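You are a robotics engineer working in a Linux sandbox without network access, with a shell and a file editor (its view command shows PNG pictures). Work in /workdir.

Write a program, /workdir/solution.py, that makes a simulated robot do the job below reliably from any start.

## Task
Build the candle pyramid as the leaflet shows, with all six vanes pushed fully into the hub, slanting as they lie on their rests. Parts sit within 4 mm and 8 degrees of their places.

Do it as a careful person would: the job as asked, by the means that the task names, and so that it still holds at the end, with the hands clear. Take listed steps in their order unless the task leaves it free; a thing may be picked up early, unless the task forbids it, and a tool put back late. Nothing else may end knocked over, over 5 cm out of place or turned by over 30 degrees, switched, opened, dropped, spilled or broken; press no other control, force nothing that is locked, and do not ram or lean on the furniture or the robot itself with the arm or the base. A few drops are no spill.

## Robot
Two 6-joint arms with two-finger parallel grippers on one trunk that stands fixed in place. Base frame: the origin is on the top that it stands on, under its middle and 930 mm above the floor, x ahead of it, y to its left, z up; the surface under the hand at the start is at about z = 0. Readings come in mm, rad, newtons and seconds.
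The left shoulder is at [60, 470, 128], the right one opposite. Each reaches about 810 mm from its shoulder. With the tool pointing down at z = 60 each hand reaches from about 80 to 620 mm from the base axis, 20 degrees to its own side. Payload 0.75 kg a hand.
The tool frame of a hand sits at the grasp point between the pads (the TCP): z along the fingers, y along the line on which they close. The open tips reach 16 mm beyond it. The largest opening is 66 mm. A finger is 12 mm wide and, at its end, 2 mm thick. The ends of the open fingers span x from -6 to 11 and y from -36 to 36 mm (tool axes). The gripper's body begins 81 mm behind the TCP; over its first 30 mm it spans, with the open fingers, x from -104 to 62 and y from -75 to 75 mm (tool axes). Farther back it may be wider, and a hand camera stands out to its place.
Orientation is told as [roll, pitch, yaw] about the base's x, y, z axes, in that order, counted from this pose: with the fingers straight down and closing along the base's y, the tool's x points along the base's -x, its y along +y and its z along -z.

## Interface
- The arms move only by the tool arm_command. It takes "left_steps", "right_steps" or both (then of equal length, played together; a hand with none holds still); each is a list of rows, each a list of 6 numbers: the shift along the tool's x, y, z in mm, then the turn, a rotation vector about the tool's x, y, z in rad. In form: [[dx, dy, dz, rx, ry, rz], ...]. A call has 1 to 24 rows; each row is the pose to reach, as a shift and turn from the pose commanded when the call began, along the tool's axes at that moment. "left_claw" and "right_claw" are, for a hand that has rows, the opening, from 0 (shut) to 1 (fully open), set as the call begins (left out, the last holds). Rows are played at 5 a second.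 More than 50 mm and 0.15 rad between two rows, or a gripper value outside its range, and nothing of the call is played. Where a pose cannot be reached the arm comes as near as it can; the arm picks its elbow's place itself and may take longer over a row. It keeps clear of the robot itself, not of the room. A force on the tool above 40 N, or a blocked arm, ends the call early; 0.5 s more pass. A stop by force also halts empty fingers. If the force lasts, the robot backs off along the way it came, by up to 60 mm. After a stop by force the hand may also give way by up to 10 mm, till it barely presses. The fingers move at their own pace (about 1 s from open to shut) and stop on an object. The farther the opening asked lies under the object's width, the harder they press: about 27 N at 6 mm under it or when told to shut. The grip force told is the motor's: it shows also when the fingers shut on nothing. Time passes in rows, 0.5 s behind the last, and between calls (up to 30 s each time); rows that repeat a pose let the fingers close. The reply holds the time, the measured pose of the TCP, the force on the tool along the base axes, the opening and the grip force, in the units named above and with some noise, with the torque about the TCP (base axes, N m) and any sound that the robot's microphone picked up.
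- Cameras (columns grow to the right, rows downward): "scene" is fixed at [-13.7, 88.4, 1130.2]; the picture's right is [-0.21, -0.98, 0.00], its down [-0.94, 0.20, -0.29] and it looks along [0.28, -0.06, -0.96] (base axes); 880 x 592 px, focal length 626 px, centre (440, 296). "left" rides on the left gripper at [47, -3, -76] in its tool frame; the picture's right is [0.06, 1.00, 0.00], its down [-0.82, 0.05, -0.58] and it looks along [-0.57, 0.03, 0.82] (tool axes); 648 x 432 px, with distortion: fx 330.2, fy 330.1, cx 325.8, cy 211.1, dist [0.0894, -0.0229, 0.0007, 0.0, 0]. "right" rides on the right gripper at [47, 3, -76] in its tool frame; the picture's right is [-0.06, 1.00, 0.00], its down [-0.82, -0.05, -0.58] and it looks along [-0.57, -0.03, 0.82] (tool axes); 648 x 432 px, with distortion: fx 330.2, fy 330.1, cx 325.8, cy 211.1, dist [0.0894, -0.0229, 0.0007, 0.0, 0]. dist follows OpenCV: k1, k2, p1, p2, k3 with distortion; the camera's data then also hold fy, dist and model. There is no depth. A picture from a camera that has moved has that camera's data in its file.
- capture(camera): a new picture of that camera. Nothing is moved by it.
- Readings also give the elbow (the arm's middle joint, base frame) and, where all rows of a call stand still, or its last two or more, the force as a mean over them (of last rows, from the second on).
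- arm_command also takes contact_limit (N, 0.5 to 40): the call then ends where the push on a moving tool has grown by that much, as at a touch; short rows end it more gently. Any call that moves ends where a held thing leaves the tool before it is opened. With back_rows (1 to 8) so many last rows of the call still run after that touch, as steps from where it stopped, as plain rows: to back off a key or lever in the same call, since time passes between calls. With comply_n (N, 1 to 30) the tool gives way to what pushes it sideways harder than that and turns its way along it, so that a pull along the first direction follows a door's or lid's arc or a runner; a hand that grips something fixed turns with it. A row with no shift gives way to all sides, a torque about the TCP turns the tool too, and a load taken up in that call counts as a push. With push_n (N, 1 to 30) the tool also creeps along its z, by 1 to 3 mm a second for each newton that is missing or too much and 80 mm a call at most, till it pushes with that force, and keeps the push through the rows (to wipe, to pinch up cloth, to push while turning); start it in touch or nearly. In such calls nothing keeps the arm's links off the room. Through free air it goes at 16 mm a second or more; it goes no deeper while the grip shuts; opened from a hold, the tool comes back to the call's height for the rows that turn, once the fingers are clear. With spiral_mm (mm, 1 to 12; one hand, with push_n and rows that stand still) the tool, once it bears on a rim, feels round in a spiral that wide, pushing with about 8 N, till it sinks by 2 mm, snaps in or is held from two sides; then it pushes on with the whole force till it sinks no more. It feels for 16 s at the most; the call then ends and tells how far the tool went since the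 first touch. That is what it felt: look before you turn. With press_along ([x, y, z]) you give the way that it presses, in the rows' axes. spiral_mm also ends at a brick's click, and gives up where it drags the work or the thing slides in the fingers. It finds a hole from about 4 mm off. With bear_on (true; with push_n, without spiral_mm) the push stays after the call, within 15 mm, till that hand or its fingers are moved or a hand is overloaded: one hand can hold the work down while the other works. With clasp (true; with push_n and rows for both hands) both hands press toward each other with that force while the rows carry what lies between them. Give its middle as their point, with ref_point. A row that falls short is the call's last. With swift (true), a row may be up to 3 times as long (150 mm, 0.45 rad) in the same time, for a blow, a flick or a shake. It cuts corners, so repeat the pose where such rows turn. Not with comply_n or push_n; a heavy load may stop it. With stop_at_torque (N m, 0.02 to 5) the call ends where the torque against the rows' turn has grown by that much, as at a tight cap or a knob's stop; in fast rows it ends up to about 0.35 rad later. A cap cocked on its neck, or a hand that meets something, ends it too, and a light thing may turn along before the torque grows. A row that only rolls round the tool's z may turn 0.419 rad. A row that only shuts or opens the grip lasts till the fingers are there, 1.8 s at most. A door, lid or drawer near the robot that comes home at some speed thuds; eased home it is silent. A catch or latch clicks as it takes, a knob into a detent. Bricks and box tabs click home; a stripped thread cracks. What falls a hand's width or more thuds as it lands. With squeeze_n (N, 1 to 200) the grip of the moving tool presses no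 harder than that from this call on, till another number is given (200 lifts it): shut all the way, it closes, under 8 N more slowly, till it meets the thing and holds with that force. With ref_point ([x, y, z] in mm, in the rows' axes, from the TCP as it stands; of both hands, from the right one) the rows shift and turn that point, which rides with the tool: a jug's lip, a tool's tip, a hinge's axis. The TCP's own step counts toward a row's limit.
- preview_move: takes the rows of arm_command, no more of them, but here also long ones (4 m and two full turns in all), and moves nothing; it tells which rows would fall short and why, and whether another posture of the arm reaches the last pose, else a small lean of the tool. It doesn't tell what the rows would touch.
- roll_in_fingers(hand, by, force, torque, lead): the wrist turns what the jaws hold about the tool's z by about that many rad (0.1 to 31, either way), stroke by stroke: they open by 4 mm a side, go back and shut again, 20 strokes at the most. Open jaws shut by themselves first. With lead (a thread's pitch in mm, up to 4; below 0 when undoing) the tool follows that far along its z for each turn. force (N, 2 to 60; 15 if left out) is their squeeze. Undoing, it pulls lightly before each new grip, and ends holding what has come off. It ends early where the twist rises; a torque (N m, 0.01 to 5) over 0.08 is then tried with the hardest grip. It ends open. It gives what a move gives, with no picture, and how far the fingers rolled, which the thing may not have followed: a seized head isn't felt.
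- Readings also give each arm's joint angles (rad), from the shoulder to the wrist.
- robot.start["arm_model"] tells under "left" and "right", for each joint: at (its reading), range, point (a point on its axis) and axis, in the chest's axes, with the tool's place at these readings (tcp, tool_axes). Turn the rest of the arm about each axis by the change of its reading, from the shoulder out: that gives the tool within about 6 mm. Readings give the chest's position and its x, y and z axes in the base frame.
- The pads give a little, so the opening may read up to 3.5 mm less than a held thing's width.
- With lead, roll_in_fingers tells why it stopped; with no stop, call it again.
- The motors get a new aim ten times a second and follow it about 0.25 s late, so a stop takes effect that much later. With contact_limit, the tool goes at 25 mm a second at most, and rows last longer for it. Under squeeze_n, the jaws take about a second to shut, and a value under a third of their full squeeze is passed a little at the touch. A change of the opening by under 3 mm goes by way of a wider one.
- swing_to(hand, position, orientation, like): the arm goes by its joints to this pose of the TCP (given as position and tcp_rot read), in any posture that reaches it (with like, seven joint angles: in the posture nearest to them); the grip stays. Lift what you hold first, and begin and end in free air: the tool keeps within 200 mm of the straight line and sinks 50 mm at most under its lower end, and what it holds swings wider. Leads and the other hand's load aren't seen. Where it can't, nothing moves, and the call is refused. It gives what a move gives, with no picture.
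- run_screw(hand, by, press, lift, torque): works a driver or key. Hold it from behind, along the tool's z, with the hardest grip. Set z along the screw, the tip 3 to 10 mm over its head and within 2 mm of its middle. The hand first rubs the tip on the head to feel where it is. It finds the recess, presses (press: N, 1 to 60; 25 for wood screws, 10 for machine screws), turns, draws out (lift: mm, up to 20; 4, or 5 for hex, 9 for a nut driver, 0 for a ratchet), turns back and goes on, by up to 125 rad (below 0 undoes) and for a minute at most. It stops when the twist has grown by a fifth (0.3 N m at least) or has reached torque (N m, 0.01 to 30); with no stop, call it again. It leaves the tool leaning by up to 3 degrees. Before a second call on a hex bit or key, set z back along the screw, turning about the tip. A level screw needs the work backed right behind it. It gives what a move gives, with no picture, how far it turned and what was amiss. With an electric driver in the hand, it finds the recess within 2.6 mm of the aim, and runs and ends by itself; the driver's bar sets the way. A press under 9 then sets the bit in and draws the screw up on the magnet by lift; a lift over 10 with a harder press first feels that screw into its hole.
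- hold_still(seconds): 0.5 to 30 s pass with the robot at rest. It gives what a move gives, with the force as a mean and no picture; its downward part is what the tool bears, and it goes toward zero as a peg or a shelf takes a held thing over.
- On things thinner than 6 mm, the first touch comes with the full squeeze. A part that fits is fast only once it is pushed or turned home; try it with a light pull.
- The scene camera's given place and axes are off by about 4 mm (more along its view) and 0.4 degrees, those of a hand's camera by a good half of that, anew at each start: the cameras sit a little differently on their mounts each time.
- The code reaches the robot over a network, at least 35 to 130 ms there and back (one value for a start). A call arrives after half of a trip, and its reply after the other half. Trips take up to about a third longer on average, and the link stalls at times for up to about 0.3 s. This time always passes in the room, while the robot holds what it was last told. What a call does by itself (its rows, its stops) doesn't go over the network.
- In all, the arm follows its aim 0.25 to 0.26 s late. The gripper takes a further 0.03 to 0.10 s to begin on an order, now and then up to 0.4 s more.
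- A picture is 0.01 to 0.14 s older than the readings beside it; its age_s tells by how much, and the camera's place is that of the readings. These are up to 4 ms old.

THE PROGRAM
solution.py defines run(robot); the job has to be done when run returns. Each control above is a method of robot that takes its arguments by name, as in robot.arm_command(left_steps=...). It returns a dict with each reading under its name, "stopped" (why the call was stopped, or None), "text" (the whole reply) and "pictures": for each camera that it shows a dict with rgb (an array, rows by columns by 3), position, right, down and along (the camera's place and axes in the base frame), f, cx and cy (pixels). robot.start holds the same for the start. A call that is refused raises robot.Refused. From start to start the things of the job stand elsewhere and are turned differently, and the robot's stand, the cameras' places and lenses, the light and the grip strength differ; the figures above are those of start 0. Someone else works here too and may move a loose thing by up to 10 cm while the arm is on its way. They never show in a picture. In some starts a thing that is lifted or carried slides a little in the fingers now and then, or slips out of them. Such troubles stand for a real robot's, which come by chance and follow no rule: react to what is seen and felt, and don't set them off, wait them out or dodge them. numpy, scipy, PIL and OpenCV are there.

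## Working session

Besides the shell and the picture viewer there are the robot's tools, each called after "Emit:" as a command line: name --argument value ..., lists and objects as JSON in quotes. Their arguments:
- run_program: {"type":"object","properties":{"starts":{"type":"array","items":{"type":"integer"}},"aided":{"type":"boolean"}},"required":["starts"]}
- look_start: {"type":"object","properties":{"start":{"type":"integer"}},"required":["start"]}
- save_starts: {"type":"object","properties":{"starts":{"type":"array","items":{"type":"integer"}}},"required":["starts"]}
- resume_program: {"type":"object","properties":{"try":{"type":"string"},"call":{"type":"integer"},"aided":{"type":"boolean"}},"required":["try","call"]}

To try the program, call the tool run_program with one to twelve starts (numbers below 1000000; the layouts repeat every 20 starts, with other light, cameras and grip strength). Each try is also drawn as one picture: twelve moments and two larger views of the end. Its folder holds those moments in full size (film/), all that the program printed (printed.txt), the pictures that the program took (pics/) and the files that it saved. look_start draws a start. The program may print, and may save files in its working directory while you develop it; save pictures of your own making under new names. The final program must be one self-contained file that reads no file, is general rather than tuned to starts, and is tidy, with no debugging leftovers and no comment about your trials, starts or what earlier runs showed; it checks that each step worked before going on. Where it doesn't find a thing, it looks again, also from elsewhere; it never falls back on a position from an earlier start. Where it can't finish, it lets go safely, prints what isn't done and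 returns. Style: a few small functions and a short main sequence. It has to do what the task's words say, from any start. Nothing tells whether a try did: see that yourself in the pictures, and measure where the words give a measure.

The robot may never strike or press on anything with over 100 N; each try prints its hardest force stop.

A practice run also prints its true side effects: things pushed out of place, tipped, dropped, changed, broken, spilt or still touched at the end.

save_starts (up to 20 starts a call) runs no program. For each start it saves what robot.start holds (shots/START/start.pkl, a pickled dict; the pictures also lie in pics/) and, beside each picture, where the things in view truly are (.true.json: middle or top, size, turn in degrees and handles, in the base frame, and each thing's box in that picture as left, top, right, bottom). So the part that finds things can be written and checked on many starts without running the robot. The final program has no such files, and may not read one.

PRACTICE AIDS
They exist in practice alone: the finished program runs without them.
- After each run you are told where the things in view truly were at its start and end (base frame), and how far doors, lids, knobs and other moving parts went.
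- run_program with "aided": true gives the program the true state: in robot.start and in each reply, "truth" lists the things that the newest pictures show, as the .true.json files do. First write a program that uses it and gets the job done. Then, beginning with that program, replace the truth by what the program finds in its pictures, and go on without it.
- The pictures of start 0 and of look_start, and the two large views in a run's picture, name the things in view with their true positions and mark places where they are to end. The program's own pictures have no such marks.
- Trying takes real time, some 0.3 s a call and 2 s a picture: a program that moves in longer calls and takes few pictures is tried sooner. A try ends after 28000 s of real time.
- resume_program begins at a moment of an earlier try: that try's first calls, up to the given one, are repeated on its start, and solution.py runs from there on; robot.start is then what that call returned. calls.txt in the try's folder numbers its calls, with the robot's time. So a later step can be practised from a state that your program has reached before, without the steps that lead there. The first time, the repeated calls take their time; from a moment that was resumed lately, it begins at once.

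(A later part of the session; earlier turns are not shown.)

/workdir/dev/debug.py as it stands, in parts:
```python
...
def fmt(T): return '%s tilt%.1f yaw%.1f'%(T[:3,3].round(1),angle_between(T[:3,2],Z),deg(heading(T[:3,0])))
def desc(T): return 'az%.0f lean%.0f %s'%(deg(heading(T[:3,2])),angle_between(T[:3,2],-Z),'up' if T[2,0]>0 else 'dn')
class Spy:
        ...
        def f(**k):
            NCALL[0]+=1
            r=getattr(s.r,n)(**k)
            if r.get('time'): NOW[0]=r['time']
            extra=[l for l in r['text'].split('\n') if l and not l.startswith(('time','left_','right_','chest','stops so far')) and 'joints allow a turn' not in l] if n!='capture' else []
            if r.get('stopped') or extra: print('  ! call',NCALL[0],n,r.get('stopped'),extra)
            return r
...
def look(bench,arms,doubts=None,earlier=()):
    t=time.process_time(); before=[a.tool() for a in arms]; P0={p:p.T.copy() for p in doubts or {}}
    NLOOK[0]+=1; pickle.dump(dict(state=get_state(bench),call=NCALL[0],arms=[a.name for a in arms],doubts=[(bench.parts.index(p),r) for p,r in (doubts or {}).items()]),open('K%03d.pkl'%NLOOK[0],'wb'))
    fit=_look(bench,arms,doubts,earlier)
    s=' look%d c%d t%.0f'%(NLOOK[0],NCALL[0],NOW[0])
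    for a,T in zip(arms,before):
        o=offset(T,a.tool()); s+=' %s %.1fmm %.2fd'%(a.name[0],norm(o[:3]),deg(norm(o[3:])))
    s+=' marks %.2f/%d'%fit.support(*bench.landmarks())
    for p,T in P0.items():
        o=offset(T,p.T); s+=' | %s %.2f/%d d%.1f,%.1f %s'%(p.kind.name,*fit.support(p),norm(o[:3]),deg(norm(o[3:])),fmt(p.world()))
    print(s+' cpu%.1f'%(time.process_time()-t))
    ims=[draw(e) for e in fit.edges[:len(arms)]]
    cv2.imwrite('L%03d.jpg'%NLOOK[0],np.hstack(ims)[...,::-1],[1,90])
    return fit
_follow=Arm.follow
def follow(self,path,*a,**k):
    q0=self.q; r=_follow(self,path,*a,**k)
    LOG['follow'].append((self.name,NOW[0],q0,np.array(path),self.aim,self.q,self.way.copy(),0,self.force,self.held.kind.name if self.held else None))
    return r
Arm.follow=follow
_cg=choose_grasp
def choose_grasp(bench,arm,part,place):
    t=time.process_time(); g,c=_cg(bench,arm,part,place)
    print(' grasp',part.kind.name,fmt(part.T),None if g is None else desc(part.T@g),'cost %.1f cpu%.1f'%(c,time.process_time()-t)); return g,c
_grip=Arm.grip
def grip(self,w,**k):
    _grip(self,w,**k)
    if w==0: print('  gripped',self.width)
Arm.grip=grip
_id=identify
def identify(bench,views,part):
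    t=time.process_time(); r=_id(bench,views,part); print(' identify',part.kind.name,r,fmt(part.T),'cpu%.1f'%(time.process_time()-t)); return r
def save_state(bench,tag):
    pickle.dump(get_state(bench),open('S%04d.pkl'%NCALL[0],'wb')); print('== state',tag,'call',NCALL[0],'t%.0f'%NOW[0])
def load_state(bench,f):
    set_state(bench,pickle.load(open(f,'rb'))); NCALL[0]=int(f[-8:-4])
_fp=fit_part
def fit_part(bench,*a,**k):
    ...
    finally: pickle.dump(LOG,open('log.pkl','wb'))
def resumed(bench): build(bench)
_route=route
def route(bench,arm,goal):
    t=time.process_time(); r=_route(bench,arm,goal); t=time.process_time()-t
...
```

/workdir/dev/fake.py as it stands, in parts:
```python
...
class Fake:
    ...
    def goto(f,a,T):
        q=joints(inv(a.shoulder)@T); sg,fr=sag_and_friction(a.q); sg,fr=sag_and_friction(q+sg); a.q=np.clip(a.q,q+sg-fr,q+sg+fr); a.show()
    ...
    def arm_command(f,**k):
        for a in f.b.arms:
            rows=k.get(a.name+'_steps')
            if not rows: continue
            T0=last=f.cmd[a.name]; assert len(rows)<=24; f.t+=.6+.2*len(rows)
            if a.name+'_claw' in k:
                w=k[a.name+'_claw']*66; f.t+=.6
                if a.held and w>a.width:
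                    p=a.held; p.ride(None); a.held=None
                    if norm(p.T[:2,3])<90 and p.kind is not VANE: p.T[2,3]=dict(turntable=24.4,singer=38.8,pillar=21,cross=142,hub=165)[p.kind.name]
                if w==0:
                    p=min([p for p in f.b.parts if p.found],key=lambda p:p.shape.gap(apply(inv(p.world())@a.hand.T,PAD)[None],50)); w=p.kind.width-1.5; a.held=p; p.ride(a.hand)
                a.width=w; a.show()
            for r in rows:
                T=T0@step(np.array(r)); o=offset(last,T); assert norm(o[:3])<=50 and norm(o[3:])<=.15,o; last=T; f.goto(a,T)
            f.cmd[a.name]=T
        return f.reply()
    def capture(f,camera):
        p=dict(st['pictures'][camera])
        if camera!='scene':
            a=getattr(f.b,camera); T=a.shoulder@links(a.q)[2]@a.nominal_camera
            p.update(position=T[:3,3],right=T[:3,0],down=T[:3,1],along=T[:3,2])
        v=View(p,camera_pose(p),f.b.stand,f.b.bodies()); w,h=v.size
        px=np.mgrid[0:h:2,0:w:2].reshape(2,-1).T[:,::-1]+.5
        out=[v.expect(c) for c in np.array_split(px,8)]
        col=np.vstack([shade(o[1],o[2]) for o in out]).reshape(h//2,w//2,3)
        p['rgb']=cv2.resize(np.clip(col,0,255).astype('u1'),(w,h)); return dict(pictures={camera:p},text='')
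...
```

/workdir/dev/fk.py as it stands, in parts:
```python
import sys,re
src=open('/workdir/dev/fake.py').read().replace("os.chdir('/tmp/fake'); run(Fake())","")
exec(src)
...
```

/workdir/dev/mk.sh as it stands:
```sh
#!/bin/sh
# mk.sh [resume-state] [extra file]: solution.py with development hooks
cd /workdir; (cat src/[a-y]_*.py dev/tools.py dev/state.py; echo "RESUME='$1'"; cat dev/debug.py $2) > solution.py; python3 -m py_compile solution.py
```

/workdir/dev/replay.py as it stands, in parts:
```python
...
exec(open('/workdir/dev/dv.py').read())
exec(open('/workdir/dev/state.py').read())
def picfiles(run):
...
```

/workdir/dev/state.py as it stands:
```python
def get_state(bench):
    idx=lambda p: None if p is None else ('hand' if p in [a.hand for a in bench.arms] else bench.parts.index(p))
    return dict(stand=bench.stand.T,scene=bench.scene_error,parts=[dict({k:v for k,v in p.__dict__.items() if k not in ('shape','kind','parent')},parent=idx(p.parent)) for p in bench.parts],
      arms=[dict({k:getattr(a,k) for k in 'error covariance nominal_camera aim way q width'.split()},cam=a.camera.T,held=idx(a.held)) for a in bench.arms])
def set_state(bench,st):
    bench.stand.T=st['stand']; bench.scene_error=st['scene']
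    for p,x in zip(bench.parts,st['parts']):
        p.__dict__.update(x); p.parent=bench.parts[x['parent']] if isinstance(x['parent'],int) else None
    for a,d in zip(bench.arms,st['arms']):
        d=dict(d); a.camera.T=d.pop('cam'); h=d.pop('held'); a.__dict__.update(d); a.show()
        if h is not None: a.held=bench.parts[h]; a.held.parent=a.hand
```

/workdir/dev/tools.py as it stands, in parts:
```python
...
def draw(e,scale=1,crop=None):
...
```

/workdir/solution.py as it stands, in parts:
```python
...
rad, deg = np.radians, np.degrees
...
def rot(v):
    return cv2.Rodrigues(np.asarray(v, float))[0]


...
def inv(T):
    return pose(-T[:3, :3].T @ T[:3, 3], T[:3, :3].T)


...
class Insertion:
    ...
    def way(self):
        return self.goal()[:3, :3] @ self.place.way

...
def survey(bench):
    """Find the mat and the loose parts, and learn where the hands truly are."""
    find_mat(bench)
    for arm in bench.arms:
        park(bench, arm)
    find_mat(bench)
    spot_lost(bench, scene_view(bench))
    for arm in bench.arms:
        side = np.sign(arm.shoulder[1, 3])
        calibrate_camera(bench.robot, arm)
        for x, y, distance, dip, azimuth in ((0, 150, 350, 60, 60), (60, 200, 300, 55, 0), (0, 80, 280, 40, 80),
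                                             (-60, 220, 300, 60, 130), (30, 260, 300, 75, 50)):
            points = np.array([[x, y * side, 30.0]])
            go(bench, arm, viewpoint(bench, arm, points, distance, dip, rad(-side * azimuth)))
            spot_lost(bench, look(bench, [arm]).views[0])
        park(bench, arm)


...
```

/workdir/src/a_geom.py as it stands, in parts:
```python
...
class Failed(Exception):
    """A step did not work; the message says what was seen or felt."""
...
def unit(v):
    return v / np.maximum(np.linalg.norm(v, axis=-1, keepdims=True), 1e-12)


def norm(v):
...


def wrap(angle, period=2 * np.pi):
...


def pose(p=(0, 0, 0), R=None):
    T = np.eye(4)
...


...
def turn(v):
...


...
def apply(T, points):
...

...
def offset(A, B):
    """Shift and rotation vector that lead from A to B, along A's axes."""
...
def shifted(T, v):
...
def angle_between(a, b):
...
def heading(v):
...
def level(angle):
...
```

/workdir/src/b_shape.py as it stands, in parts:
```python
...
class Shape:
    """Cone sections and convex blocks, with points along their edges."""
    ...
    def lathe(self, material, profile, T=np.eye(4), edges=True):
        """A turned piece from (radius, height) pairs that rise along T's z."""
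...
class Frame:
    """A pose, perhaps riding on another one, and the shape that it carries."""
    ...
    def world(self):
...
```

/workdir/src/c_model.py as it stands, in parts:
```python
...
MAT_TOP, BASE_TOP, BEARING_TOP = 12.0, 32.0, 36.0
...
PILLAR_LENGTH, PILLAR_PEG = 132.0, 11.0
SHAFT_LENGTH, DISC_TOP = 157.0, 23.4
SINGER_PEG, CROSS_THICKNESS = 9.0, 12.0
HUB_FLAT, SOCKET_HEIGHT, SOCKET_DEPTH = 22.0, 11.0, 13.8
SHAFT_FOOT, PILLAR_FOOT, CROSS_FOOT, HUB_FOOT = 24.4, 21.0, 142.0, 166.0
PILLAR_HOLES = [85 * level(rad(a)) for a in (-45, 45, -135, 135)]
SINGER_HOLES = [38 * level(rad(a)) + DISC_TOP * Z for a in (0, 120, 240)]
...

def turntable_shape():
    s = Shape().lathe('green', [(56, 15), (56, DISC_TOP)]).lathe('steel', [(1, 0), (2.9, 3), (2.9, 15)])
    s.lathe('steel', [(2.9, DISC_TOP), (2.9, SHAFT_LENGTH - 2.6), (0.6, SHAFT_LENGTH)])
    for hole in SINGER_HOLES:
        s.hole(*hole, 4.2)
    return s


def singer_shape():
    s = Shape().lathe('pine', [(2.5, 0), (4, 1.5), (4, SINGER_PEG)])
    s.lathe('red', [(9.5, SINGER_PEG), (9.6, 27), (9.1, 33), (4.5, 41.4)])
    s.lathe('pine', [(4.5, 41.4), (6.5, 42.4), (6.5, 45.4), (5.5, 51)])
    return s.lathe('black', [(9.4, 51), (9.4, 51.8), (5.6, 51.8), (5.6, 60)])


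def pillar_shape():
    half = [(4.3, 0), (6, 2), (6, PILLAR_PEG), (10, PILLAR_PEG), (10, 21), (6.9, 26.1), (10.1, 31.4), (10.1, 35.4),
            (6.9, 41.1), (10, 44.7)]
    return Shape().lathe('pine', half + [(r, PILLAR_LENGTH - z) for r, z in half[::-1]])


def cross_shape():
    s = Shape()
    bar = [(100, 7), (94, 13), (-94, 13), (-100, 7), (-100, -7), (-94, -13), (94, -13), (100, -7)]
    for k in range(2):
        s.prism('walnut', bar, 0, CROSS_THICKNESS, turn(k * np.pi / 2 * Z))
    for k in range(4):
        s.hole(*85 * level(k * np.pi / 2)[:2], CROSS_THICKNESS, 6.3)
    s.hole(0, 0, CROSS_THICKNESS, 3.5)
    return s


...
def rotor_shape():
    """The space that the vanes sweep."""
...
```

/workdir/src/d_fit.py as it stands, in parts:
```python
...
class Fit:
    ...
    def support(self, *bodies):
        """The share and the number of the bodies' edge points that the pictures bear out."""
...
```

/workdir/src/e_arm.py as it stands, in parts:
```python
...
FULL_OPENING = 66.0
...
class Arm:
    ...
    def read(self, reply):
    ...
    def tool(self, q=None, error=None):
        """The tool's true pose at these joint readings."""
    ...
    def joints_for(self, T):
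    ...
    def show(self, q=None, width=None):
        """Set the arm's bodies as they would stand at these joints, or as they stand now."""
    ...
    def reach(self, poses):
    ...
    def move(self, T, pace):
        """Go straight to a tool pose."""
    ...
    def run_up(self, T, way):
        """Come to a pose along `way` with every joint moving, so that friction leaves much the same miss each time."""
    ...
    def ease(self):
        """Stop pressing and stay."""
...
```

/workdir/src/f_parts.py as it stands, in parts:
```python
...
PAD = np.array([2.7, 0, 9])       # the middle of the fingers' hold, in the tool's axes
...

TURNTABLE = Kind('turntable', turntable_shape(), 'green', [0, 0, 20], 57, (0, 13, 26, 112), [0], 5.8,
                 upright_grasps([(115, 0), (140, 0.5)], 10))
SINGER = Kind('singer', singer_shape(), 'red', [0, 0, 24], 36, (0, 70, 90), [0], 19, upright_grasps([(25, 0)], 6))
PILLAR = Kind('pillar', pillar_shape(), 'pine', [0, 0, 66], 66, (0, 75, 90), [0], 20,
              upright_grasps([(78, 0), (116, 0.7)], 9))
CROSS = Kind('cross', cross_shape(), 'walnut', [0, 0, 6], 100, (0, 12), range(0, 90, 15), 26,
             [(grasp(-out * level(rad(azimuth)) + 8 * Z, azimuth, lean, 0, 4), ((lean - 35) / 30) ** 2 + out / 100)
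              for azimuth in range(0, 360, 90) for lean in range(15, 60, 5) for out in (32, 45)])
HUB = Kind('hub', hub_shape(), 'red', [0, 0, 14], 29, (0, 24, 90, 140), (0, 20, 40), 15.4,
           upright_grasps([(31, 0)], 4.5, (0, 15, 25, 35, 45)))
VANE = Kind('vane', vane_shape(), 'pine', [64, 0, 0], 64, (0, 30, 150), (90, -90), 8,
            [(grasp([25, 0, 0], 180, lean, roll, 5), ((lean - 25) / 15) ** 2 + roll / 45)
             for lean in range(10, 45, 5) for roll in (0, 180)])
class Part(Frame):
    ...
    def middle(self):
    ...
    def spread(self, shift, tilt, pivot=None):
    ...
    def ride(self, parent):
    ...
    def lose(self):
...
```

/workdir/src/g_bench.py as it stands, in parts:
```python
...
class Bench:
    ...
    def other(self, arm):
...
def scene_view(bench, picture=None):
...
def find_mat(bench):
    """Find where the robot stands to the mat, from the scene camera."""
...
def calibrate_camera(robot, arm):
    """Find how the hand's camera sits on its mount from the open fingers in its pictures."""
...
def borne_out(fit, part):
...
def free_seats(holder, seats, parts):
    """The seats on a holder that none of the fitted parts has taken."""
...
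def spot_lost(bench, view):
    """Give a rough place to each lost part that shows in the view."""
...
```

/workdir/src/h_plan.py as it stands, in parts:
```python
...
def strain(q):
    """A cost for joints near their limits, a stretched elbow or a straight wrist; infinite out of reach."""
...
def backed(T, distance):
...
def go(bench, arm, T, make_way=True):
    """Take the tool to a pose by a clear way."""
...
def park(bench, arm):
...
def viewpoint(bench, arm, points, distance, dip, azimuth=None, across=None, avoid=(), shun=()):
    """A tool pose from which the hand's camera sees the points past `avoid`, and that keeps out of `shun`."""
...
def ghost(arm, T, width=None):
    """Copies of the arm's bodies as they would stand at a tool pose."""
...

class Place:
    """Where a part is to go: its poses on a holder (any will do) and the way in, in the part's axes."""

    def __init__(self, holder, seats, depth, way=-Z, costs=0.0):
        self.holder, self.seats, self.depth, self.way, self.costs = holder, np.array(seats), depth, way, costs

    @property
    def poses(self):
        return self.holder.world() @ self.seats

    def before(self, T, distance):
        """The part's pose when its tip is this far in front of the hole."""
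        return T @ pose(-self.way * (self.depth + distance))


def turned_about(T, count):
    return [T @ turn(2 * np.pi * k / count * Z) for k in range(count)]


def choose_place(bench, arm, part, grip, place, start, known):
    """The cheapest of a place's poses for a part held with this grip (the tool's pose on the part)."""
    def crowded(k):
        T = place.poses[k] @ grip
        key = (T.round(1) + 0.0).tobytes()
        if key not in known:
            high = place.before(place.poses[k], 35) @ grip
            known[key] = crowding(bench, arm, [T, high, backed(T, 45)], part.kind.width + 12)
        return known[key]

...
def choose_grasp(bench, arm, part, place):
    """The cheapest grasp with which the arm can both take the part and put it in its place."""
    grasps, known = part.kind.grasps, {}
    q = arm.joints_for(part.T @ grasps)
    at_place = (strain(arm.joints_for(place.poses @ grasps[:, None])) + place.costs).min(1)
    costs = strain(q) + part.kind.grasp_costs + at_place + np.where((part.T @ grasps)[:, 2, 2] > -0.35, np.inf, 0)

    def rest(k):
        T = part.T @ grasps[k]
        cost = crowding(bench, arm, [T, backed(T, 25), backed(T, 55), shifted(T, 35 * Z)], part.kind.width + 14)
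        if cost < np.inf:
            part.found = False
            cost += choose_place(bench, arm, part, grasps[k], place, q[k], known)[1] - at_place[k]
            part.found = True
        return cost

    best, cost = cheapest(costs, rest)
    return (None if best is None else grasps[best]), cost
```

```bash
cd /workdir && python3 - <<'EOF'
p='src/c_model.py'; s=open(p).read()
a=s.index("def turntable_shape"); b=s.index("def cross_shape")
s=s[:a]+'''def turntable_shape():
    s = Shape().lathe('green', [(56, 11.8), (56, DISC_TOP)]).lathe('steel', [(1, 0), (3, 3), (3, 11.8)])
    s.lathe('steel', [(3, DISC_TOP), (3, SHAFT_LENGTH - 2.2), (0.6, SHAFT_LENGTH)])
    for hole in SINGER_HOLES:
        s.hole(*hole, 4.2)
    return s


def singer_shape():
    s = Shape().lathe('pine', [(2.8, 0), (4, 1.2), (4, SINGER_PEG)])
    s.lathe('red', [(9.9, SINGER_PEG), (10, 27.2), (9.3, 33.2), (4.5, 41.4)])
    s.lathe('pine', [(4.5, 41.4), (6.4, 42.2), (7.2, 45.7), (6, 51)])
    return s.lathe('black', [(9.5, 51), (9.7, 52.2), (5.9, 52.2), (5.9, 59.9)])


def pillar_shape():
    half = [(4.2, 0), (6, 2), (6, PILLAR_PEG), (10, PILLAR_PEG), (10, 21), (7.2, 26.2), (10.2, 32), (10.2, 35),
            (7.2, 41.1), (10, 44.9)]
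    return Shape().lathe('pine', half + [(r, PILLAR_LENGTH - z) for r, z in half[::-1]])


'''+s[b:]
open(p,'w').write(s)
p='src/f_parts.py'; s=open(p).read()
s=s.replace("(0, 13, 26, 112), [0], 5.8,","(0, 13, 26, 112), [0], 6,").replace("(0, 70, 90), [0], 19,","(0, 70, 90), [0], 20,")
open(p,'w').write(s)

p='src/h_plan.py'; s=open(p).read()
a=s.index("class Place"); b=s.index("def turned_about")
s=s[:a]+'''class Place:
    """Where a part is to go: its seats on a holder (any will do) and the way in, in the part's axes.

    A tight fit is entered at a slant, sliding across the hole along the seat's `slides` (in the holder's axes).
    """

    def __init__(self, holder, seats, depth, way=-Z, costs=0.0, slides=0.0):
        self.holder, self.seats, self.depth, self.way, self.costs = holder, np.array(seats), depth, way, costs
        self.slides = np.broadcast_to(slides, (len(seats), 3))

    @property
    def poses(self):
        return self.holder.world() @ self.seats

    def short_of(self, k, distance):
        """The part's pose this far short of a seat."""
        return self.holder.world() @ self.seats[k] @ pose(-self.way * distance)

    def lead(self, k, distance):
        """The part's pose on its way in, with its tip this far in front of the hole."""
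        T, slide = self.short_of(k, self.depth + distance), self.holder.world()[:3, :3] @ self.slides[k]
        slant = rot(rad(5) * np.cross(slide, T[:3, :3] @ self.way))
        return pose(T[:3, 3] - slide * (1.3 * distance + 3), slant @ T[:3, :3])


'''+s[b:]
s=s.replace("high = place.before(place.poses[k], 35) @ grip","high = place.lead(k, 32) @ grip")
open(p,'w').write(s)
EOF
cat > src/i_hands.py <<'EOF'


# ---------------------------------------------------------------- finding a part and taking it

SURVEY = ((0, 150, 350, 60, 60), (60, 200, 300, 55, 0), (0, 80, 280, 40, 80), (-60, 220, 300, 60, 130),
          (30, 260, 300, 75, 50))           # x, y, distance, dip and azimuth of views of the left half


def look_around(bench, arm, views, done=lambda: False):
    """Look over the arm's half of the table and note the lost parts that show."""
    for x, y, distance, dip, azimuth in views:
        if not done():
            points = np.array([[x, y * arm.side, 30.0]])
            go(bench, arm, viewpoint(bench, arm, points, distance, dip, rad(-arm.side * azimuth)))
            spot_lost(bench, look(bench, [arm]).views[0])
    park(bench, arm)


def search(bench, part):
    """Look for a lost part with the scene camera, then with each hand."""
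    for arm in bench.arms:
        park(bench, arm)
    spot_lost(bench, scene_view(bench))
    for arm in bench.arms:
        if not part.found:
            look_around(bench, arm, SURVEY, lambda: part.found)
    if not part.found:
        raise Failed(f'the {part.kind.name} was not found')


def examine(bench, part):
    """Look at a roughly known part from close by, and from a second side if need be; returns the views."""
    arm, views, azimuth = bench.left if part.middle()[1] > 60 else bench.right, [], None
    for dip in (60, 50):
        points = part.middle() + np.array([0 * Z, 12 * X, -12 * X, 12 * Y, -12 * Y])
        go(bench, arm, viewpoint(bench, arm, points, 140 + 1.6 * part.kind.radius, dip, across=azimuth))
        views += look(bench, [arm]).views
        azimuth = heading(views[-1].world()[:3, 2])
        if identify(bench, views, part):
            return views
        part.found = True
    part.lose()
    raise Failed(f'the {part.kind.name} is not where it was seen')


def close_in(arm, T):
    """Take the open fingers to a grasp, making up for what the arm falls short by."""
    nudge = np.zeros(3)
    for back, tolerance in ((14, 0), (0, 1.8), (0, 2.2), (0, 0)):
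        arm.move(shifted(backed(T, back), nudge), 8.0)
        miss = apply(arm.tool(), PAD) - apply(backed(T, back), PAD)
        if norm(miss) < tolerance:
            break
        nudge -= 0.7 * miss


def take_hold(bench, arm, part, grip, views=()):
    """Shut the fingers on a part, after a last look that it is still there."""
    go(bench, arm, backed(part.world() @ grip, 55))
    part.sure = False
    if not borne_out(look(bench, [arm], {part: part.spread(2.5, 4)}, views), part):
        raise Failed(f'the {part.kind.name} is not as it was seen')
    arm.grip(part.kind.width + 14)
    close_in(arm, part.world() @ grip)
    arm.grip(0)
    width = arm.width
    if abs(width + 1.3 - part.kind.width) > 3.5:
        let_go(arm, part)
        raise Failed(f'the fingers shut to {width:.1f} mm on the {part.kind.name}')
    part.ride(arm.hand)
    part.T[1, 3] -= apply(part.T, apply(grip, PAD))[1]
    arm.held, part.fitted = part, False


def pick(bench, part, place, arms):
    """Find the part and lift it with the hand that can best put it in its place; returns that arm."""
    if not part.found:
        search(bench, part)
    views = [] if part.sure else examine(bench, part)
    grip, cost, arm = min((choose_grasp(bench, arm, part, place) + (arm,) for arm in arms), key=lambda c: c[1])
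    if grip is None:
        raise Failed(f'no grasp for the {part.kind.name}')
    take_hold(bench, arm, part, grip, views)
    up = part.world()[:3, 2] if part.world()[2, 2] > 0.85 else Z
    arm.move(shifted(arm.tool(), 18 * up + 17 * Z), 12.0)
    return arm


def let_go(arm, part):
    """Ease the arm, open the fingers and draw them back."""
    arm.ease()
    if arm.held:
        part.ride(None)
    arm.held = None
    arm.grip(part.kind.width + 12)
    arm.move(backed(arm.tool(), 45), 20.0)
    arm.grip(FULL_OPENING)


# ---------------------------------------------------------------- putting a part in

HOME = 1.0          # a part counts as home when it is seen to be no more than this short of its seat


class Insertion:
    """One hand puts its part in a place while the other hand's camera watches from the side."""

    def __init__(self, bench, arm, place):
        self.bench, self.arm, self.watcher, self.part, self.place = bench, arm, bench.other(arm), arm.held, place
        self.seat, _ = choose_place(bench, arm, self.part, inv(self.part.T), place, arm.q, {})
        if self.seat is None:
            raise Failed(f'no way to put the {self.part.kind.name} in')
        self.nudge = np.zeros(3)

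    def tool_for(self, T):
        return shifted(T, self.nudge) @ inv(self.part.T)

    def shortfall(self):
        """How far the part is short of its seat, and how far off the seat's axis."""
        off = offset(self.place.poses[self.seat], self.part.world())[:3]
        short = -off @ self.place.way
        return short, norm(off + short * self.place.way)

    def watch(self, later=()):
        """Bring the other hand to where it sees the hole and is in nobody's way."""
        arm, place = self.arm, self.place
        home = self.tool_for(place.poses[self.seat])
        poses = (home, backed(home, 45), self.tool_for(place.lead(self.seat, 35)))
        ghosts = [[b for T in group for b in ghost(arm, T, self.part.kind.width + 12)] for group in (poses, later)]
        points = np.array([place.short_of(self.seat, place.depth + distance)[:3, 3] for distance in (1, 10, 25, 40)])
        rotor = [Frame(pose(), rotor_shape(), self.bench.base)] if self.part.kind is VANE else []
        go(self.bench, self.watcher, viewpoint(self.bench, self.watcher, points, 190, 35, across=heading(home[:3, 2]),
                                               avoid=arm.bodies + ghosts[0], shun=ghosts[1] + rotor))

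    def doubts(self, shift, tilt, sway):
        part, holder = self.part, self.place.holder
        doubts = {part: part.spread(shift, tilt, apply(inv(part.T), PAD) if self.arm.held else None)}
        if isinstance(holder, Part):
            doubts[holder] = holder.spread(sway, [1.5, 1.5, 5])
        return doubts

    def measure(self, shift, tilt):
        """See how the part sits in the fingers, and how its holder stands."""
        for widen in (1, 3):
            before = self.part.T
            fit = look(self.bench, [self.arm, self.watcher], self.doubts(shift * widen, tilt * widen, 0.8))
            if self.place.holder is self.bench.turntable:
                find_holes(self.bench, fit.views)
            if borne_out(fit, self.part):
                return
            self.part.T = before
        raise Failed(f'the {self.part.kind.name} was not seen in the fingers')

    def depth_check(self):
        """See how far the part is short of its seat while it presses on its holder, which may give way."""
        holder, rest = self.place.holder, self.place.holder.T
        doubts = self.doubts(0.8, 1.5, 3.0)
        fit = peek(self.bench, doubts)
        short, aside = self.shortfall()
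        holder.T = rest @ turn(offset(rest, holder.T)[5] * Z)
        return short if aside < 3.5 and all(borne_out(fit, b) for b in doubts) else np.inf

    def run_in(self, distance):
        """Run up to this distance from the hole; in free air, learn from the miss."""
        goal = self.place.lead(self.seat, distance)
        self.arm.run_up(self.tool_for(goal), unit(goal[:3, 3] - self.place.lead(self.seat, distance + 1)[:3, 3]))
        if distance > 0:
            self.nudge -= 0.7 * (self.part.world()[:3, 3] - goal[:3, 3])

    def line_up(self):
        go(self.bench, self.arm, self.tool_for(self.place.lead(self.seat, 32)))
        self.run_in(12)
        self.measure(2, 4)

    def enter(self):
        """Stroke the tip into the hole; returns how far the part is then short of its seat, or infinity."""
        self.run_in(4)
        self.measure(0.7, 1.5)
        self.run_in(-3.5)
        short = self.depth_check()
        return short if short < self.place.depth - 1.4 else np.inf

    def push_home(self, short):
        """Push on in steps, easing off where the part sticks; True once it is seen to be home."""
        stalls = 0
        while short < self.place.depth and stalls < 4:
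            self.arm.move(self.tool_for(self.place.short_of(self.seat, max(short - 8, -2))), 3.0)
            before, short = short, self.depth_check()
            if short < HOME:
                return True
            if before - 1 < short < self.place.depth:
                stalls += 1
                self.arm.move(self.tool_for(self.place.short_of(self.seat, short + 1.5)), 3.0)
        return False

    def insert(self):
        for _ in range(5):
            if self.push_home(self.enter()):
                return
            self.arm.move(self.tool_for(self.place.short_of(self.seat, self.place.depth + 6)), 8.0)
            self.measure(1.5, 3)
        raise Failed(f'the {self.part.kind.name} does not go into its hole')

    def release(self):
        """Let go, and see that the part stays in its seat."""
        part = self.part
        let_go(self.arm, part)
        seen = borne_out(look(self.bench, [self.arm, self.watcher], self.doubts(1.5, 3, 1.0)), part)
        short, aside = self.shortfall()
        tilt = angle_between(part.world()[:3, :3] @ self.place.way, self.place.poses[self.seat][:3, :3] @ self.place.way)
        part.sure = seen
        if not seen or short > 2 * HOME or aside > 3 or tilt > 6:
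            raise Failed(f'the {part.kind.name} did not stay in its seat')
        part.fitted = True
        part.ride(self.place.holder)


class VaneInsertion(Insertion):
    """Also turns the hub by the vane, so that the next socket faces the arm."""

    def swing_poses(self, angle):
        axis, start = self.bench.base.world(), self.tool_for(self.place.short_of(self.seat, 2))
        return [axis @ turn(a * Z) @ inv(axis) @ start for a in np.linspace(0, angle, 2 + int(abs(angle) / 0.06))]

    def swing(self, angle):
        self.arm.follow(self.arm.reach(self.swing_poses(angle)))
        self.place.holder.T = turn(angle * Z) @ self.place.holder.T
        self.nudge = np.zeros(3)
EOF
cat > src/j_job.py <<'EOF'


# ---------------------------------------------------------------- the job

SOCKETS = [T @ pose([HUB_FLAT - SOCKET_DEPTH, 0, SOCKET_HEIGHT]) for T in turned_about(pose(), 6)]


def survey(bench):
    """Find the mat and the loose parts, and learn where the hands truly are."""
    find_mat(bench)
    for arm in bench.arms:
        park(bench, arm)
    find_mat(bench)
    spot_lost(bench, scene_view(bench))
    for arm in bench.arms:
        calibrate_camera(bench.robot, arm)
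        look_around(bench, arm, SURVEY)


def turn_to_face(bench, direction):
    """The turn of the hub that brings a direction round to where the right arm puts vanes in best."""
    shoulder = (bench.stand.T @ bench.right.shoulder)[:3, 3] - bench.base.T[:3, 3]
    return wrap(heading(shoulder) - rad(8) - heading(direction))


def place_for(bench, part):
    base, turntable, hub = bench.base, bench.turntable, bench.hub
    if part.kind is TURNTABLE:
        return Place(base, turned_about(pose(SHAFT_FOOT * Z), 24), BEARING_TOP - SHAFT_FOOT)
    if part.kind is SINGER:
        holes = free_seats(turntable, [pose(hole - SINGER_PEG * Z) for hole in SINGER_HOLES], bench.singers)
        seats = [T for hole in holes for T in turned_about(hole, 24)]
        return Place(turntable, seats, SINGER_PEG, slides=[-level(heading(T[:3, 3])) for T in seats])
    if part.kind is PILLAR:
        holes = free_seats(base, [pose(hole + PILLAR_FOOT * Z) for hole in PILLAR_HOLES], bench.pillars)
        return Place(base, turned_about(holes[0], 24), PILLAR_PEG)
    if part.kind is CROSS:
        seats = turned_about(pose(CROSS_FOOT * Z, rot(np.pi / 4 * Z)), 4)
        return Place(base, seats, SHAFT_FOOT + SHAFT_LENGTH - CROSS_FOOT)
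    if part.kind is HUB:
        seats = turned_about(pose(HUB_FOOT * Z), 24)
        costs = [(wrap(turn_to_face(bench, T[:3, 0]), np.pi / 3) / 0.3) ** 2 for T in seats]
        return Place(base, seats, SHAFT_FOOT + SHAFT_LENGTH - HUB_FOOT, costs=np.array(costs))
    seats = free_seats(hub, SOCKETS, bench.vanes)
    costs = [(turn_to_face(bench, (hub.world() @ T)[:3, 0]) / 0.4) ** 2 for T in seats]
    return Place(hub, seats, SOCKET_DEPTH, -X, np.array(costs), -Z)


def put_in(bench, arm, place):
    job = Insertion(bench, arm, place)
    job.watch()
    job.line_up()
    job.insert()
    job.release()


def put_vane_in(bench, arm, place):
    job = VaneInsertion(bench, arm, place)
    turns = [turn_to_face(bench, T[:3, 0]) for k, T in enumerate(place.poses) if k != job.seat]
    now = -turn_to_face(bench, place.poses[job.seat][:3, 0])
    angle = np.clip(min(turns, key=lambda a: abs(a - 0.2), default=0), rad(-50) - now, rad(68) - now)
    end = job.swing_poses(angle)[-1]
    job.watch([end, backed(end, 45)])
    job.line_up()
    job.insert()
    if abs(angle) > 0.2:
        job.swing(angle)
        if not job.push_home(4):
            job.insert()
    job.release()


def fit_part(bench, part):
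    for attempt in range(4):
        try:
            arm = next((arm for arm in bench.arms if arm.held is part), None)
            if part.kind is SINGER and not arm:
                find_holes(bench, [scene_view(bench)] + look(bench, bench.arms).views)
            place = place_for(bench, part)
            arm = arm or pick(bench, part, place, [bench.right] if part.kind is VANE else bench.arms)
            return (put_vane_in if part.kind is VANE else put_in)(bench, arm, place)
        except Failed as problem:
            print(problem)
    raise Failed('gave up')


def build(bench):
    for part in [bench.turntable, *bench.singers, *bench.pillars, bench.cross, bench.hub, *bench.vanes]:
        if not part.fitted:
            fit_part(bench, part)


def run(robot):
    bench = Bench(robot)
    survey(bench)
    build(bench)
    for arm in bench.arms:
        park(bench, arm)
EOF
python3 - <<'EOF'
p='/workdir/src/h_plan.py'; s=open(p).read()
s=s.replace("q = arm.joints_for(part.T @ grasps)","q = arm.joints_for(part.world() @ grasps)").replace("np.where((part.T @ grasps)[:, 2, 2] > -0.35, np.inf, 0)","np.where(upward, np.inf, 0)").replace("    costs = strain(q) + part.kind.grasp_costs + at_place","    upward = (part.world() @ grasps)[:, 2, 2] > -0.35\n    costs = strain(q) + part.kind.grasp_costs + at_place").replace("T = part.T @ grasps[k]","T = part.world() @ grasps[k]")
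open(p,'w').write(s)
p='/workdir/dev/state.py'; s=open(p).read()
s=s.replace("idx=lambda p: None if p is None else (","idx=lambda p: None if p is None else 'base' if p is bench.base else (")
s=s.replace("return dict(stand=bench.stand.T,","return dict(base=bench.base.T,stand=bench.stand.T,")
s=s.replace("bench.stand.T=st['stand'];","bench.base.T=st.get('base',pose()); bench.stand.T=st['stand'];")
s=s.replace("if isinstance(x['parent'],int) else None","if isinstance(x['parent'],int) else bench.base if x['parent']=='base' else None")
open(p,'w').write(s)
p='/workdir/dev/debug.py'; s=open(p).read()
s=s.replace("""    ims=[draw(e) for e in fit.edges[:len(arms)]]
    cv2.imwrite('L%03d.jpg'%NLOOK[0],np.hstack(ims)[...,::-1],[1,90])
    return fit
""","""    ims=[draw(e) for e in fit.edges[:len(arms)]]
    cv2.imwrite('L%03d.jpg'%NLOOK[0],np.hstack(ims)[...,::-1],[1,90])
    return fit
_peek=peek; LAST=['']
def peek(bench,doubts):
    P0={p:p.world() for p in doubts}
    NLOOK[0]+=1; pickle.dump(dict(state=get_state(bench),call=NCALL[0],arms=['left','right'],doubts=[(bench.parts.index(p),r) for p,r in doubts.items()]),open('K%03d.pkl'%NLOOK[0],'wb'))
    fit=_peek(bench,doubts)
    LAST[0]=' peek%d c%d t%.0f'%(NLOOK[0],NCALL[0],NOW[0])+''.join(' | %s %.2f/%d d%.1f,%.1f'%(p.kind.name,*fit.support(p),norm(offset(T,p.world())[:3]),deg(norm(offset(T,p.world())[3:]))) for p,T in P0.items())
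    cv2.imwrite('L%03d.jpg'%NLOOK[0],np.hstack([draw(e) for e in fit.edges])[...,::-1],[1,90])
    return fit
_sf=Insertion.shortfall
def _shortfall(self):
    r=_sf(self); o=offset(self.place.poses[self.seat],self.part.world())
    print(LAST[0] or ' released','=> short %.1f aside %.1f'%r,'rot',deg(o[3:]).round(1)); LAST[0]=''; return r
Insertion.shortfall=_shortfall
_ri=Insertion.run_in
def _run_in(self,d):
    _ri(self,d); print('   run_in',d,'miss',(self.part.world()[:3,3]-self.place.lead(self.seat,d)[:3,3]).round(1))
Insertion.run_in=_run_in
_fh=find_holes
def find_holes(bench,views):
    y=deg(heading(bench.turntable.T[:3,0])); r=_fh(bench,views); y1=deg(heading(bench.turntable.T[:3,0]))
    if not r or abs(y1-y)>1: print('   holes',r,'%.1f -> %.1f'%(y,y1))
    return r
""")
s=s.replace("fmt(part.T),None if g is None else desc(part.T@g)","arm.name,fmt(part.world()),None if g is None else desc(part.world()@g)")
s=s.replace("def resumed(bench): build(bench)","def resumed(bench):\n    build(bench)\n    for a in bench.arms: park(bench,a)")
open(p,'w').write(s)
p='/workdir/dev/fake.py'; s=open(p).read()
s=s.replace("dict(turntable=24.4,singer=38.8,pillar=21,cross=142,hub=165)[p.kind.name]","dict(turntable=24.4,singer=38.8,pillar=21,cross=142,hub=166)[p.kind.name]\n                    if p.kind is VANE: p.ride(f.b.hub)")
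s=s.replace("last=T; f.goto(a,T)\n","last=T; f.goto(a,T); f.touch(a)\n")
s=s.replace("    def capture(f,camera):","""    def touch(f,a):
        p=a.held
        if not p: return
        W=p.world()
        if p.kind is VANE:
            h=f.b.hub; r=np.hypot(*W[:2,3])
            if r<21 and abs(W[2,3]-177)<5:
                h.T=turn(wrap(heading(W[:3,0])-heading(h.T[:3,0]),np.pi/3)*Z)@h.T
                if r<8.2: p.T=p.T@pose((8.2-r)*X)
        elif np.hypot(*W[:2,3])<90:
            z=dict(turntable=24.4,singer=38.8,pillar=21,cross=142,hub=166)[p.kind.name]
            if W[2,3]<z and W[2,2]>.9: p.T=p.T@pose((z-W[2,3])*Z)
    def capture(f,camera):""")
open(p,'w').write(s)
EOF
dev/mk.sh; export OMP_NUM_THREADS=1; (timeout 560 python3 -u dev/fake.py 16 > /tmp/f16.txt 2>&1 &); timeout 560 python3 -u dev/fake.py 2 > /tmp/f2.txt 2>&1; grep -v -e '^ look' -e run_in /tmp/f16.txt | cut -c1-170 | tail -60; tail -5 /tmp/f2.txt
```

```text
== state before turntable call 35 t45
 identify turntable True [-189.    48.     0.6] tilt0.1 yaw-7.8 cpu1.0
 grasp turntable left [-189.    48.     0.6] tilt0.1 yaw-7.8 az-158 lean25 dn cost 0.3 cpu1.1
 grasp turntable right [-189.    48.     0.6] tilt0.1 yaw-7.8 az97 lean25 dn cost 0.3 cpu0.3
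  gripped 4.5
 peek15 c55 t73 | turntable 0.96/814 d0.1,0.1 => short 8.1 aside 0.0 rot [0.1 0.  0. ]
 peek16 c58 t74 | turntable 0.98/830 d0.1,0.1 => short -0.0 aside 0.1 rot [0.1 0.  0. ]
 released => short -0.0 aside 0.1 rot [ 0.1 -0.   0. ]
== state before singer call 64 t79
 identify singer True [  90.2 -293.1   12.2] tilt0.4 yaw-0.0 cpu0.6
 grasp singer left [  90.2 -293.1   12.2] tilt0.4 yaw-0.0 None cost inf cpu0.0
 grasp singer right [  90.2 -293.1   12.2] tilt0.4 yaw-0.0 az165 lean35 dn cost 0.5 cpu1.3
  gripped 18.5
  File "solution.py", line 1710, in run
  File "solution.py", line 1704, in build
  File "solution.py", line 1820, in fit_part
  File "solution.py", line 1698, in fit_part
Failed: gave up
```

```bash
cd /workdir; ls; ls src dev runs; wc -l src/*; tail -30 /tmp/f16.txt; echo ------; tail -40 /tmp/f2.txt; ps aux | grep python
```

```text
__pycache__
bak
dev
pics
runs
shots
solution.py
src
start0
dev:
a_ctl.py
base0.py
brief.sh
debug.py
dump.py
dv.py
e_ctl.py
e_fric.py
fake.py
fk.py
kin0.py
mk.sh
mont.py
p1.py
params.py
plot.py
pmodel.py
prof.py
replay.py
state.py
t1.py
t10.py
t11.py
t12.py
t13.py
t14.py
t2.py
t3.py
t4.py
t5.py
t6.py
t7.py
t8.py
t9.py
tools.py
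x1.py
x2.py

runs:
002_start0
003_start17
004_start17
005_start17
005_start3
006_start17
006_start3
007_start17
007_start3
008_start17
008_start3
009_start16
009_start17
010_start16
010_start17
011_start16
011_start17
012_start16
012_start17
013_start16
013_start17
014_start16
015_start16

src:
a_geom.py
b_shape.py
c_model.py
d_fit.py
e_arm.py
f_parts.py
g_bench.py
h_plan.py
i_hands.py
j_job.py
   87 src/a_geom.py
  197 src/b_shape.py
  143 src/c_model.py
  256 src/d_fit.py
  196 src/e_arm.py
  113 src/f_parts.py
  180 src/g_bench.py
  214 src/h_plan.py
  228 src/i_hands.py
   98 src/j_job.py
 1712 total
 released => short 0.1 aside 0.2 rot [0.1 0.1 0.1]
== state before singer call 130 t152
 look34 c133 t152 l 0.0mm 0.00d r 0.0mm 0.01d marks 0.98/1417 cpu1.1
 look35 c135 t157 r 0.1mm 0.01d marks 0.97/140 cpu0.4
 identify singer True [ -81.2 -404.2   -0.2] tilt0.2 yaw-0.0 cpu0.7
 grasp singer left [ -81.2 -404.2   -0.2] tilt0.2 yaw-0.0 None cost inf cpu0.0
 grasp singer right [ -81.2 -404.2   -0.2] tilt0.2 yaw-0.0 None cost inf cpu2.1
no grasp for the singer
 look36 c138 t157 l 0.0mm 0.00d r 0.0mm 0.01d marks 0.98/962 cpu1.0
 grasp singer left [ -81.2 -404.2   -0.2] tilt0.2 yaw-0.0 None cost inf cpu0.0
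 grasp singer right [ -81.2 -404.2   -0.2] tilt0.2 yaw-0.0 None cost inf cpu2.2
no grasp for the singer
 look37 c141 t157 l 0.0mm 0.00d r 0.0mm 0.01d marks 0.98/959 cpu1.0
 grasp singer left [ -81.2 -404.2   -0.2] tilt0.2 yaw-0.0 None cost inf cpu0.0
 grasp singer right [ -81.2 -404.2   -0.2] tilt0.2 yaw-0.0 None cost inf cpu2.2
no grasp for the singer
 look38 c144 t157 l 0.0mm 0.00d r 0.0mm 0.01d marks 0.98/960 cpu1.0
 grasp singer left [ -81.2 -404.2   -0.2] tilt0.2 yaw-0.0 None cost inf cpu0.0
 grasp singer right [ -81.2 -404.2   -0.2] tilt0.2 yaw-0.0 None cost inf cpu2.3
no grasp for the singer
Traceback (most recent call last):
  File "/workdir/dev/fake.py", line 69, in <module>
    os.chdir('/tmp/fake'); run(Fake())
                           ~~~^^^^^^^^
  File "solution.py", line 1825, in run
  File "solution.py", line 1710, in run
  File "solution.py", line 1704, in build
  File "solution.py", line 1820, in fit_part
  File "solution.py", line 1698, in fit_part
Failed: gave up
------
 look12 c39 t52 l 0.2mm 0.06d marks 1.00/327 | turntable 0.99/869 d0.0,0.1 [-191.   155.     0.4] tilt0.0 yaw-151.8 cpu0.8
  gripped 4.5
   run_in 12 miss [-0.  0. -0.]
 look13 c49 t70 l 0.5mm 0.06d r 0.4mm 0.11d marks 0.98/1039 | turntable 0.99/794 d0.4,0.2 [-0.3  0.2 48.2] tilt0.1 yaw-75.1 cpu1.5
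   run_in 4 miss [-0.  0. -0.]
 look14 c52 t72 l 0.1mm 0.01d r 0.0mm 0.01d marks 0.98/1146 | turntable 0.98/797 d0.0,0.1 [-0.1  0.1 40. ] tilt0.1 yaw-74.9 cpu1.5
   run_in -3.5 miss [-0.  0. -0.]
 peek15 c55 t74 | turntable 0.98/797 d0.0,0.0 => short 8.1 aside 0.0 rot [-0. -0. -0.]
 peek16 c58 t76 | turntable 0.99/822 d0.0,0.1 => short 0.1 aside 0.0 rot [0. 0. 0.]
 look17 c64 t81 l 0.0mm 0.02d r 0.0mm 0.00d marks 0.98/1355 | turntable 0.98/855 d0.1,0.1 [-0.1 -0.  24.4] tilt0.0 yaw-75.1 cpu1.6
 released => short 0.0 aside 0.0 rot [-0.  0. -0.]
== state before singer call 64 t81
 look18 c67 t81 l 0.0mm 0.01d r 0.0mm 0.00d marks 0.98/1354 cpu1.2
 look19 c69 t85 r 0.6mm 0.08d marks 0.99/217 cpu0.4
 identify singer True [ 166.6 -418.5    9.8] tilt90.3 yaw5.1 cpu0.7
 grasp singer left [ 166.6 -418.5    9.8] tilt90.3 yaw5.1 None cost inf cpu0.0
 grasp singer right [ 166.6 -418.5    9.8] tilt90.3 yaw5.1 None cost inf cpu0.3
no grasp for the singer
 look20 c72 t85 l 0.0mm 0.00d r 0.1mm 0.02d marks 0.98/837 cpu1.0
 grasp singer left [ 166.6 -418.5    9.8] tilt90.3 yaw5.1 None cost inf cpu0.0
 grasp singer right [ 166.6 -418.5    9.8] tilt90.3 yaw5.1 None cost inf cpu0.3
no grasp for the singer
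 look21 c75 t85 l 0.0mm 0.00d r 0.0mm 0.01d marks 0.98/838 cpu1.0
 grasp singer left [ 166.6 -418.5    9.8] tilt90.3 yaw5.1 None cost inf cpu0.0
 grasp singer right [ 166.6 -418.5    9.8] tilt90.3 yaw5.1 None cost inf cpu0.3
no grasp for the singer
 look22 c78 t85 l 0.0mm 0.00d r 0.0mm 0.01d marks 0.98/838 cpu0.9
 grasp singer left [ 166.6 -418.5    9.8] tilt90.3 yaw5.1 None cost inf cpu0.0
 grasp singer right [ 166.6 -418.5    9.8] tilt90.3 yaw5.1 None cost inf cpu0.3
no grasp for the singer
Traceback (most recent call last):
  File "/workdir/dev/fake.py", line 69, in <module>
    os.chdir('/tmp/fake'); run(Fake())
                           ~~~^^^^^^^^
  File "solution.py", line 1825, in run
  File "solution.py", line 1710, in run
  File "solution.py", line 1704, in build
  File "solution.py", line 1820, in fit_part
  File "solution.py", line 1698, in fit_part
Failed: gave up
agent     4421  0.0  0.0   4320  2648 ?        S    08:54   0:00 grep python
```

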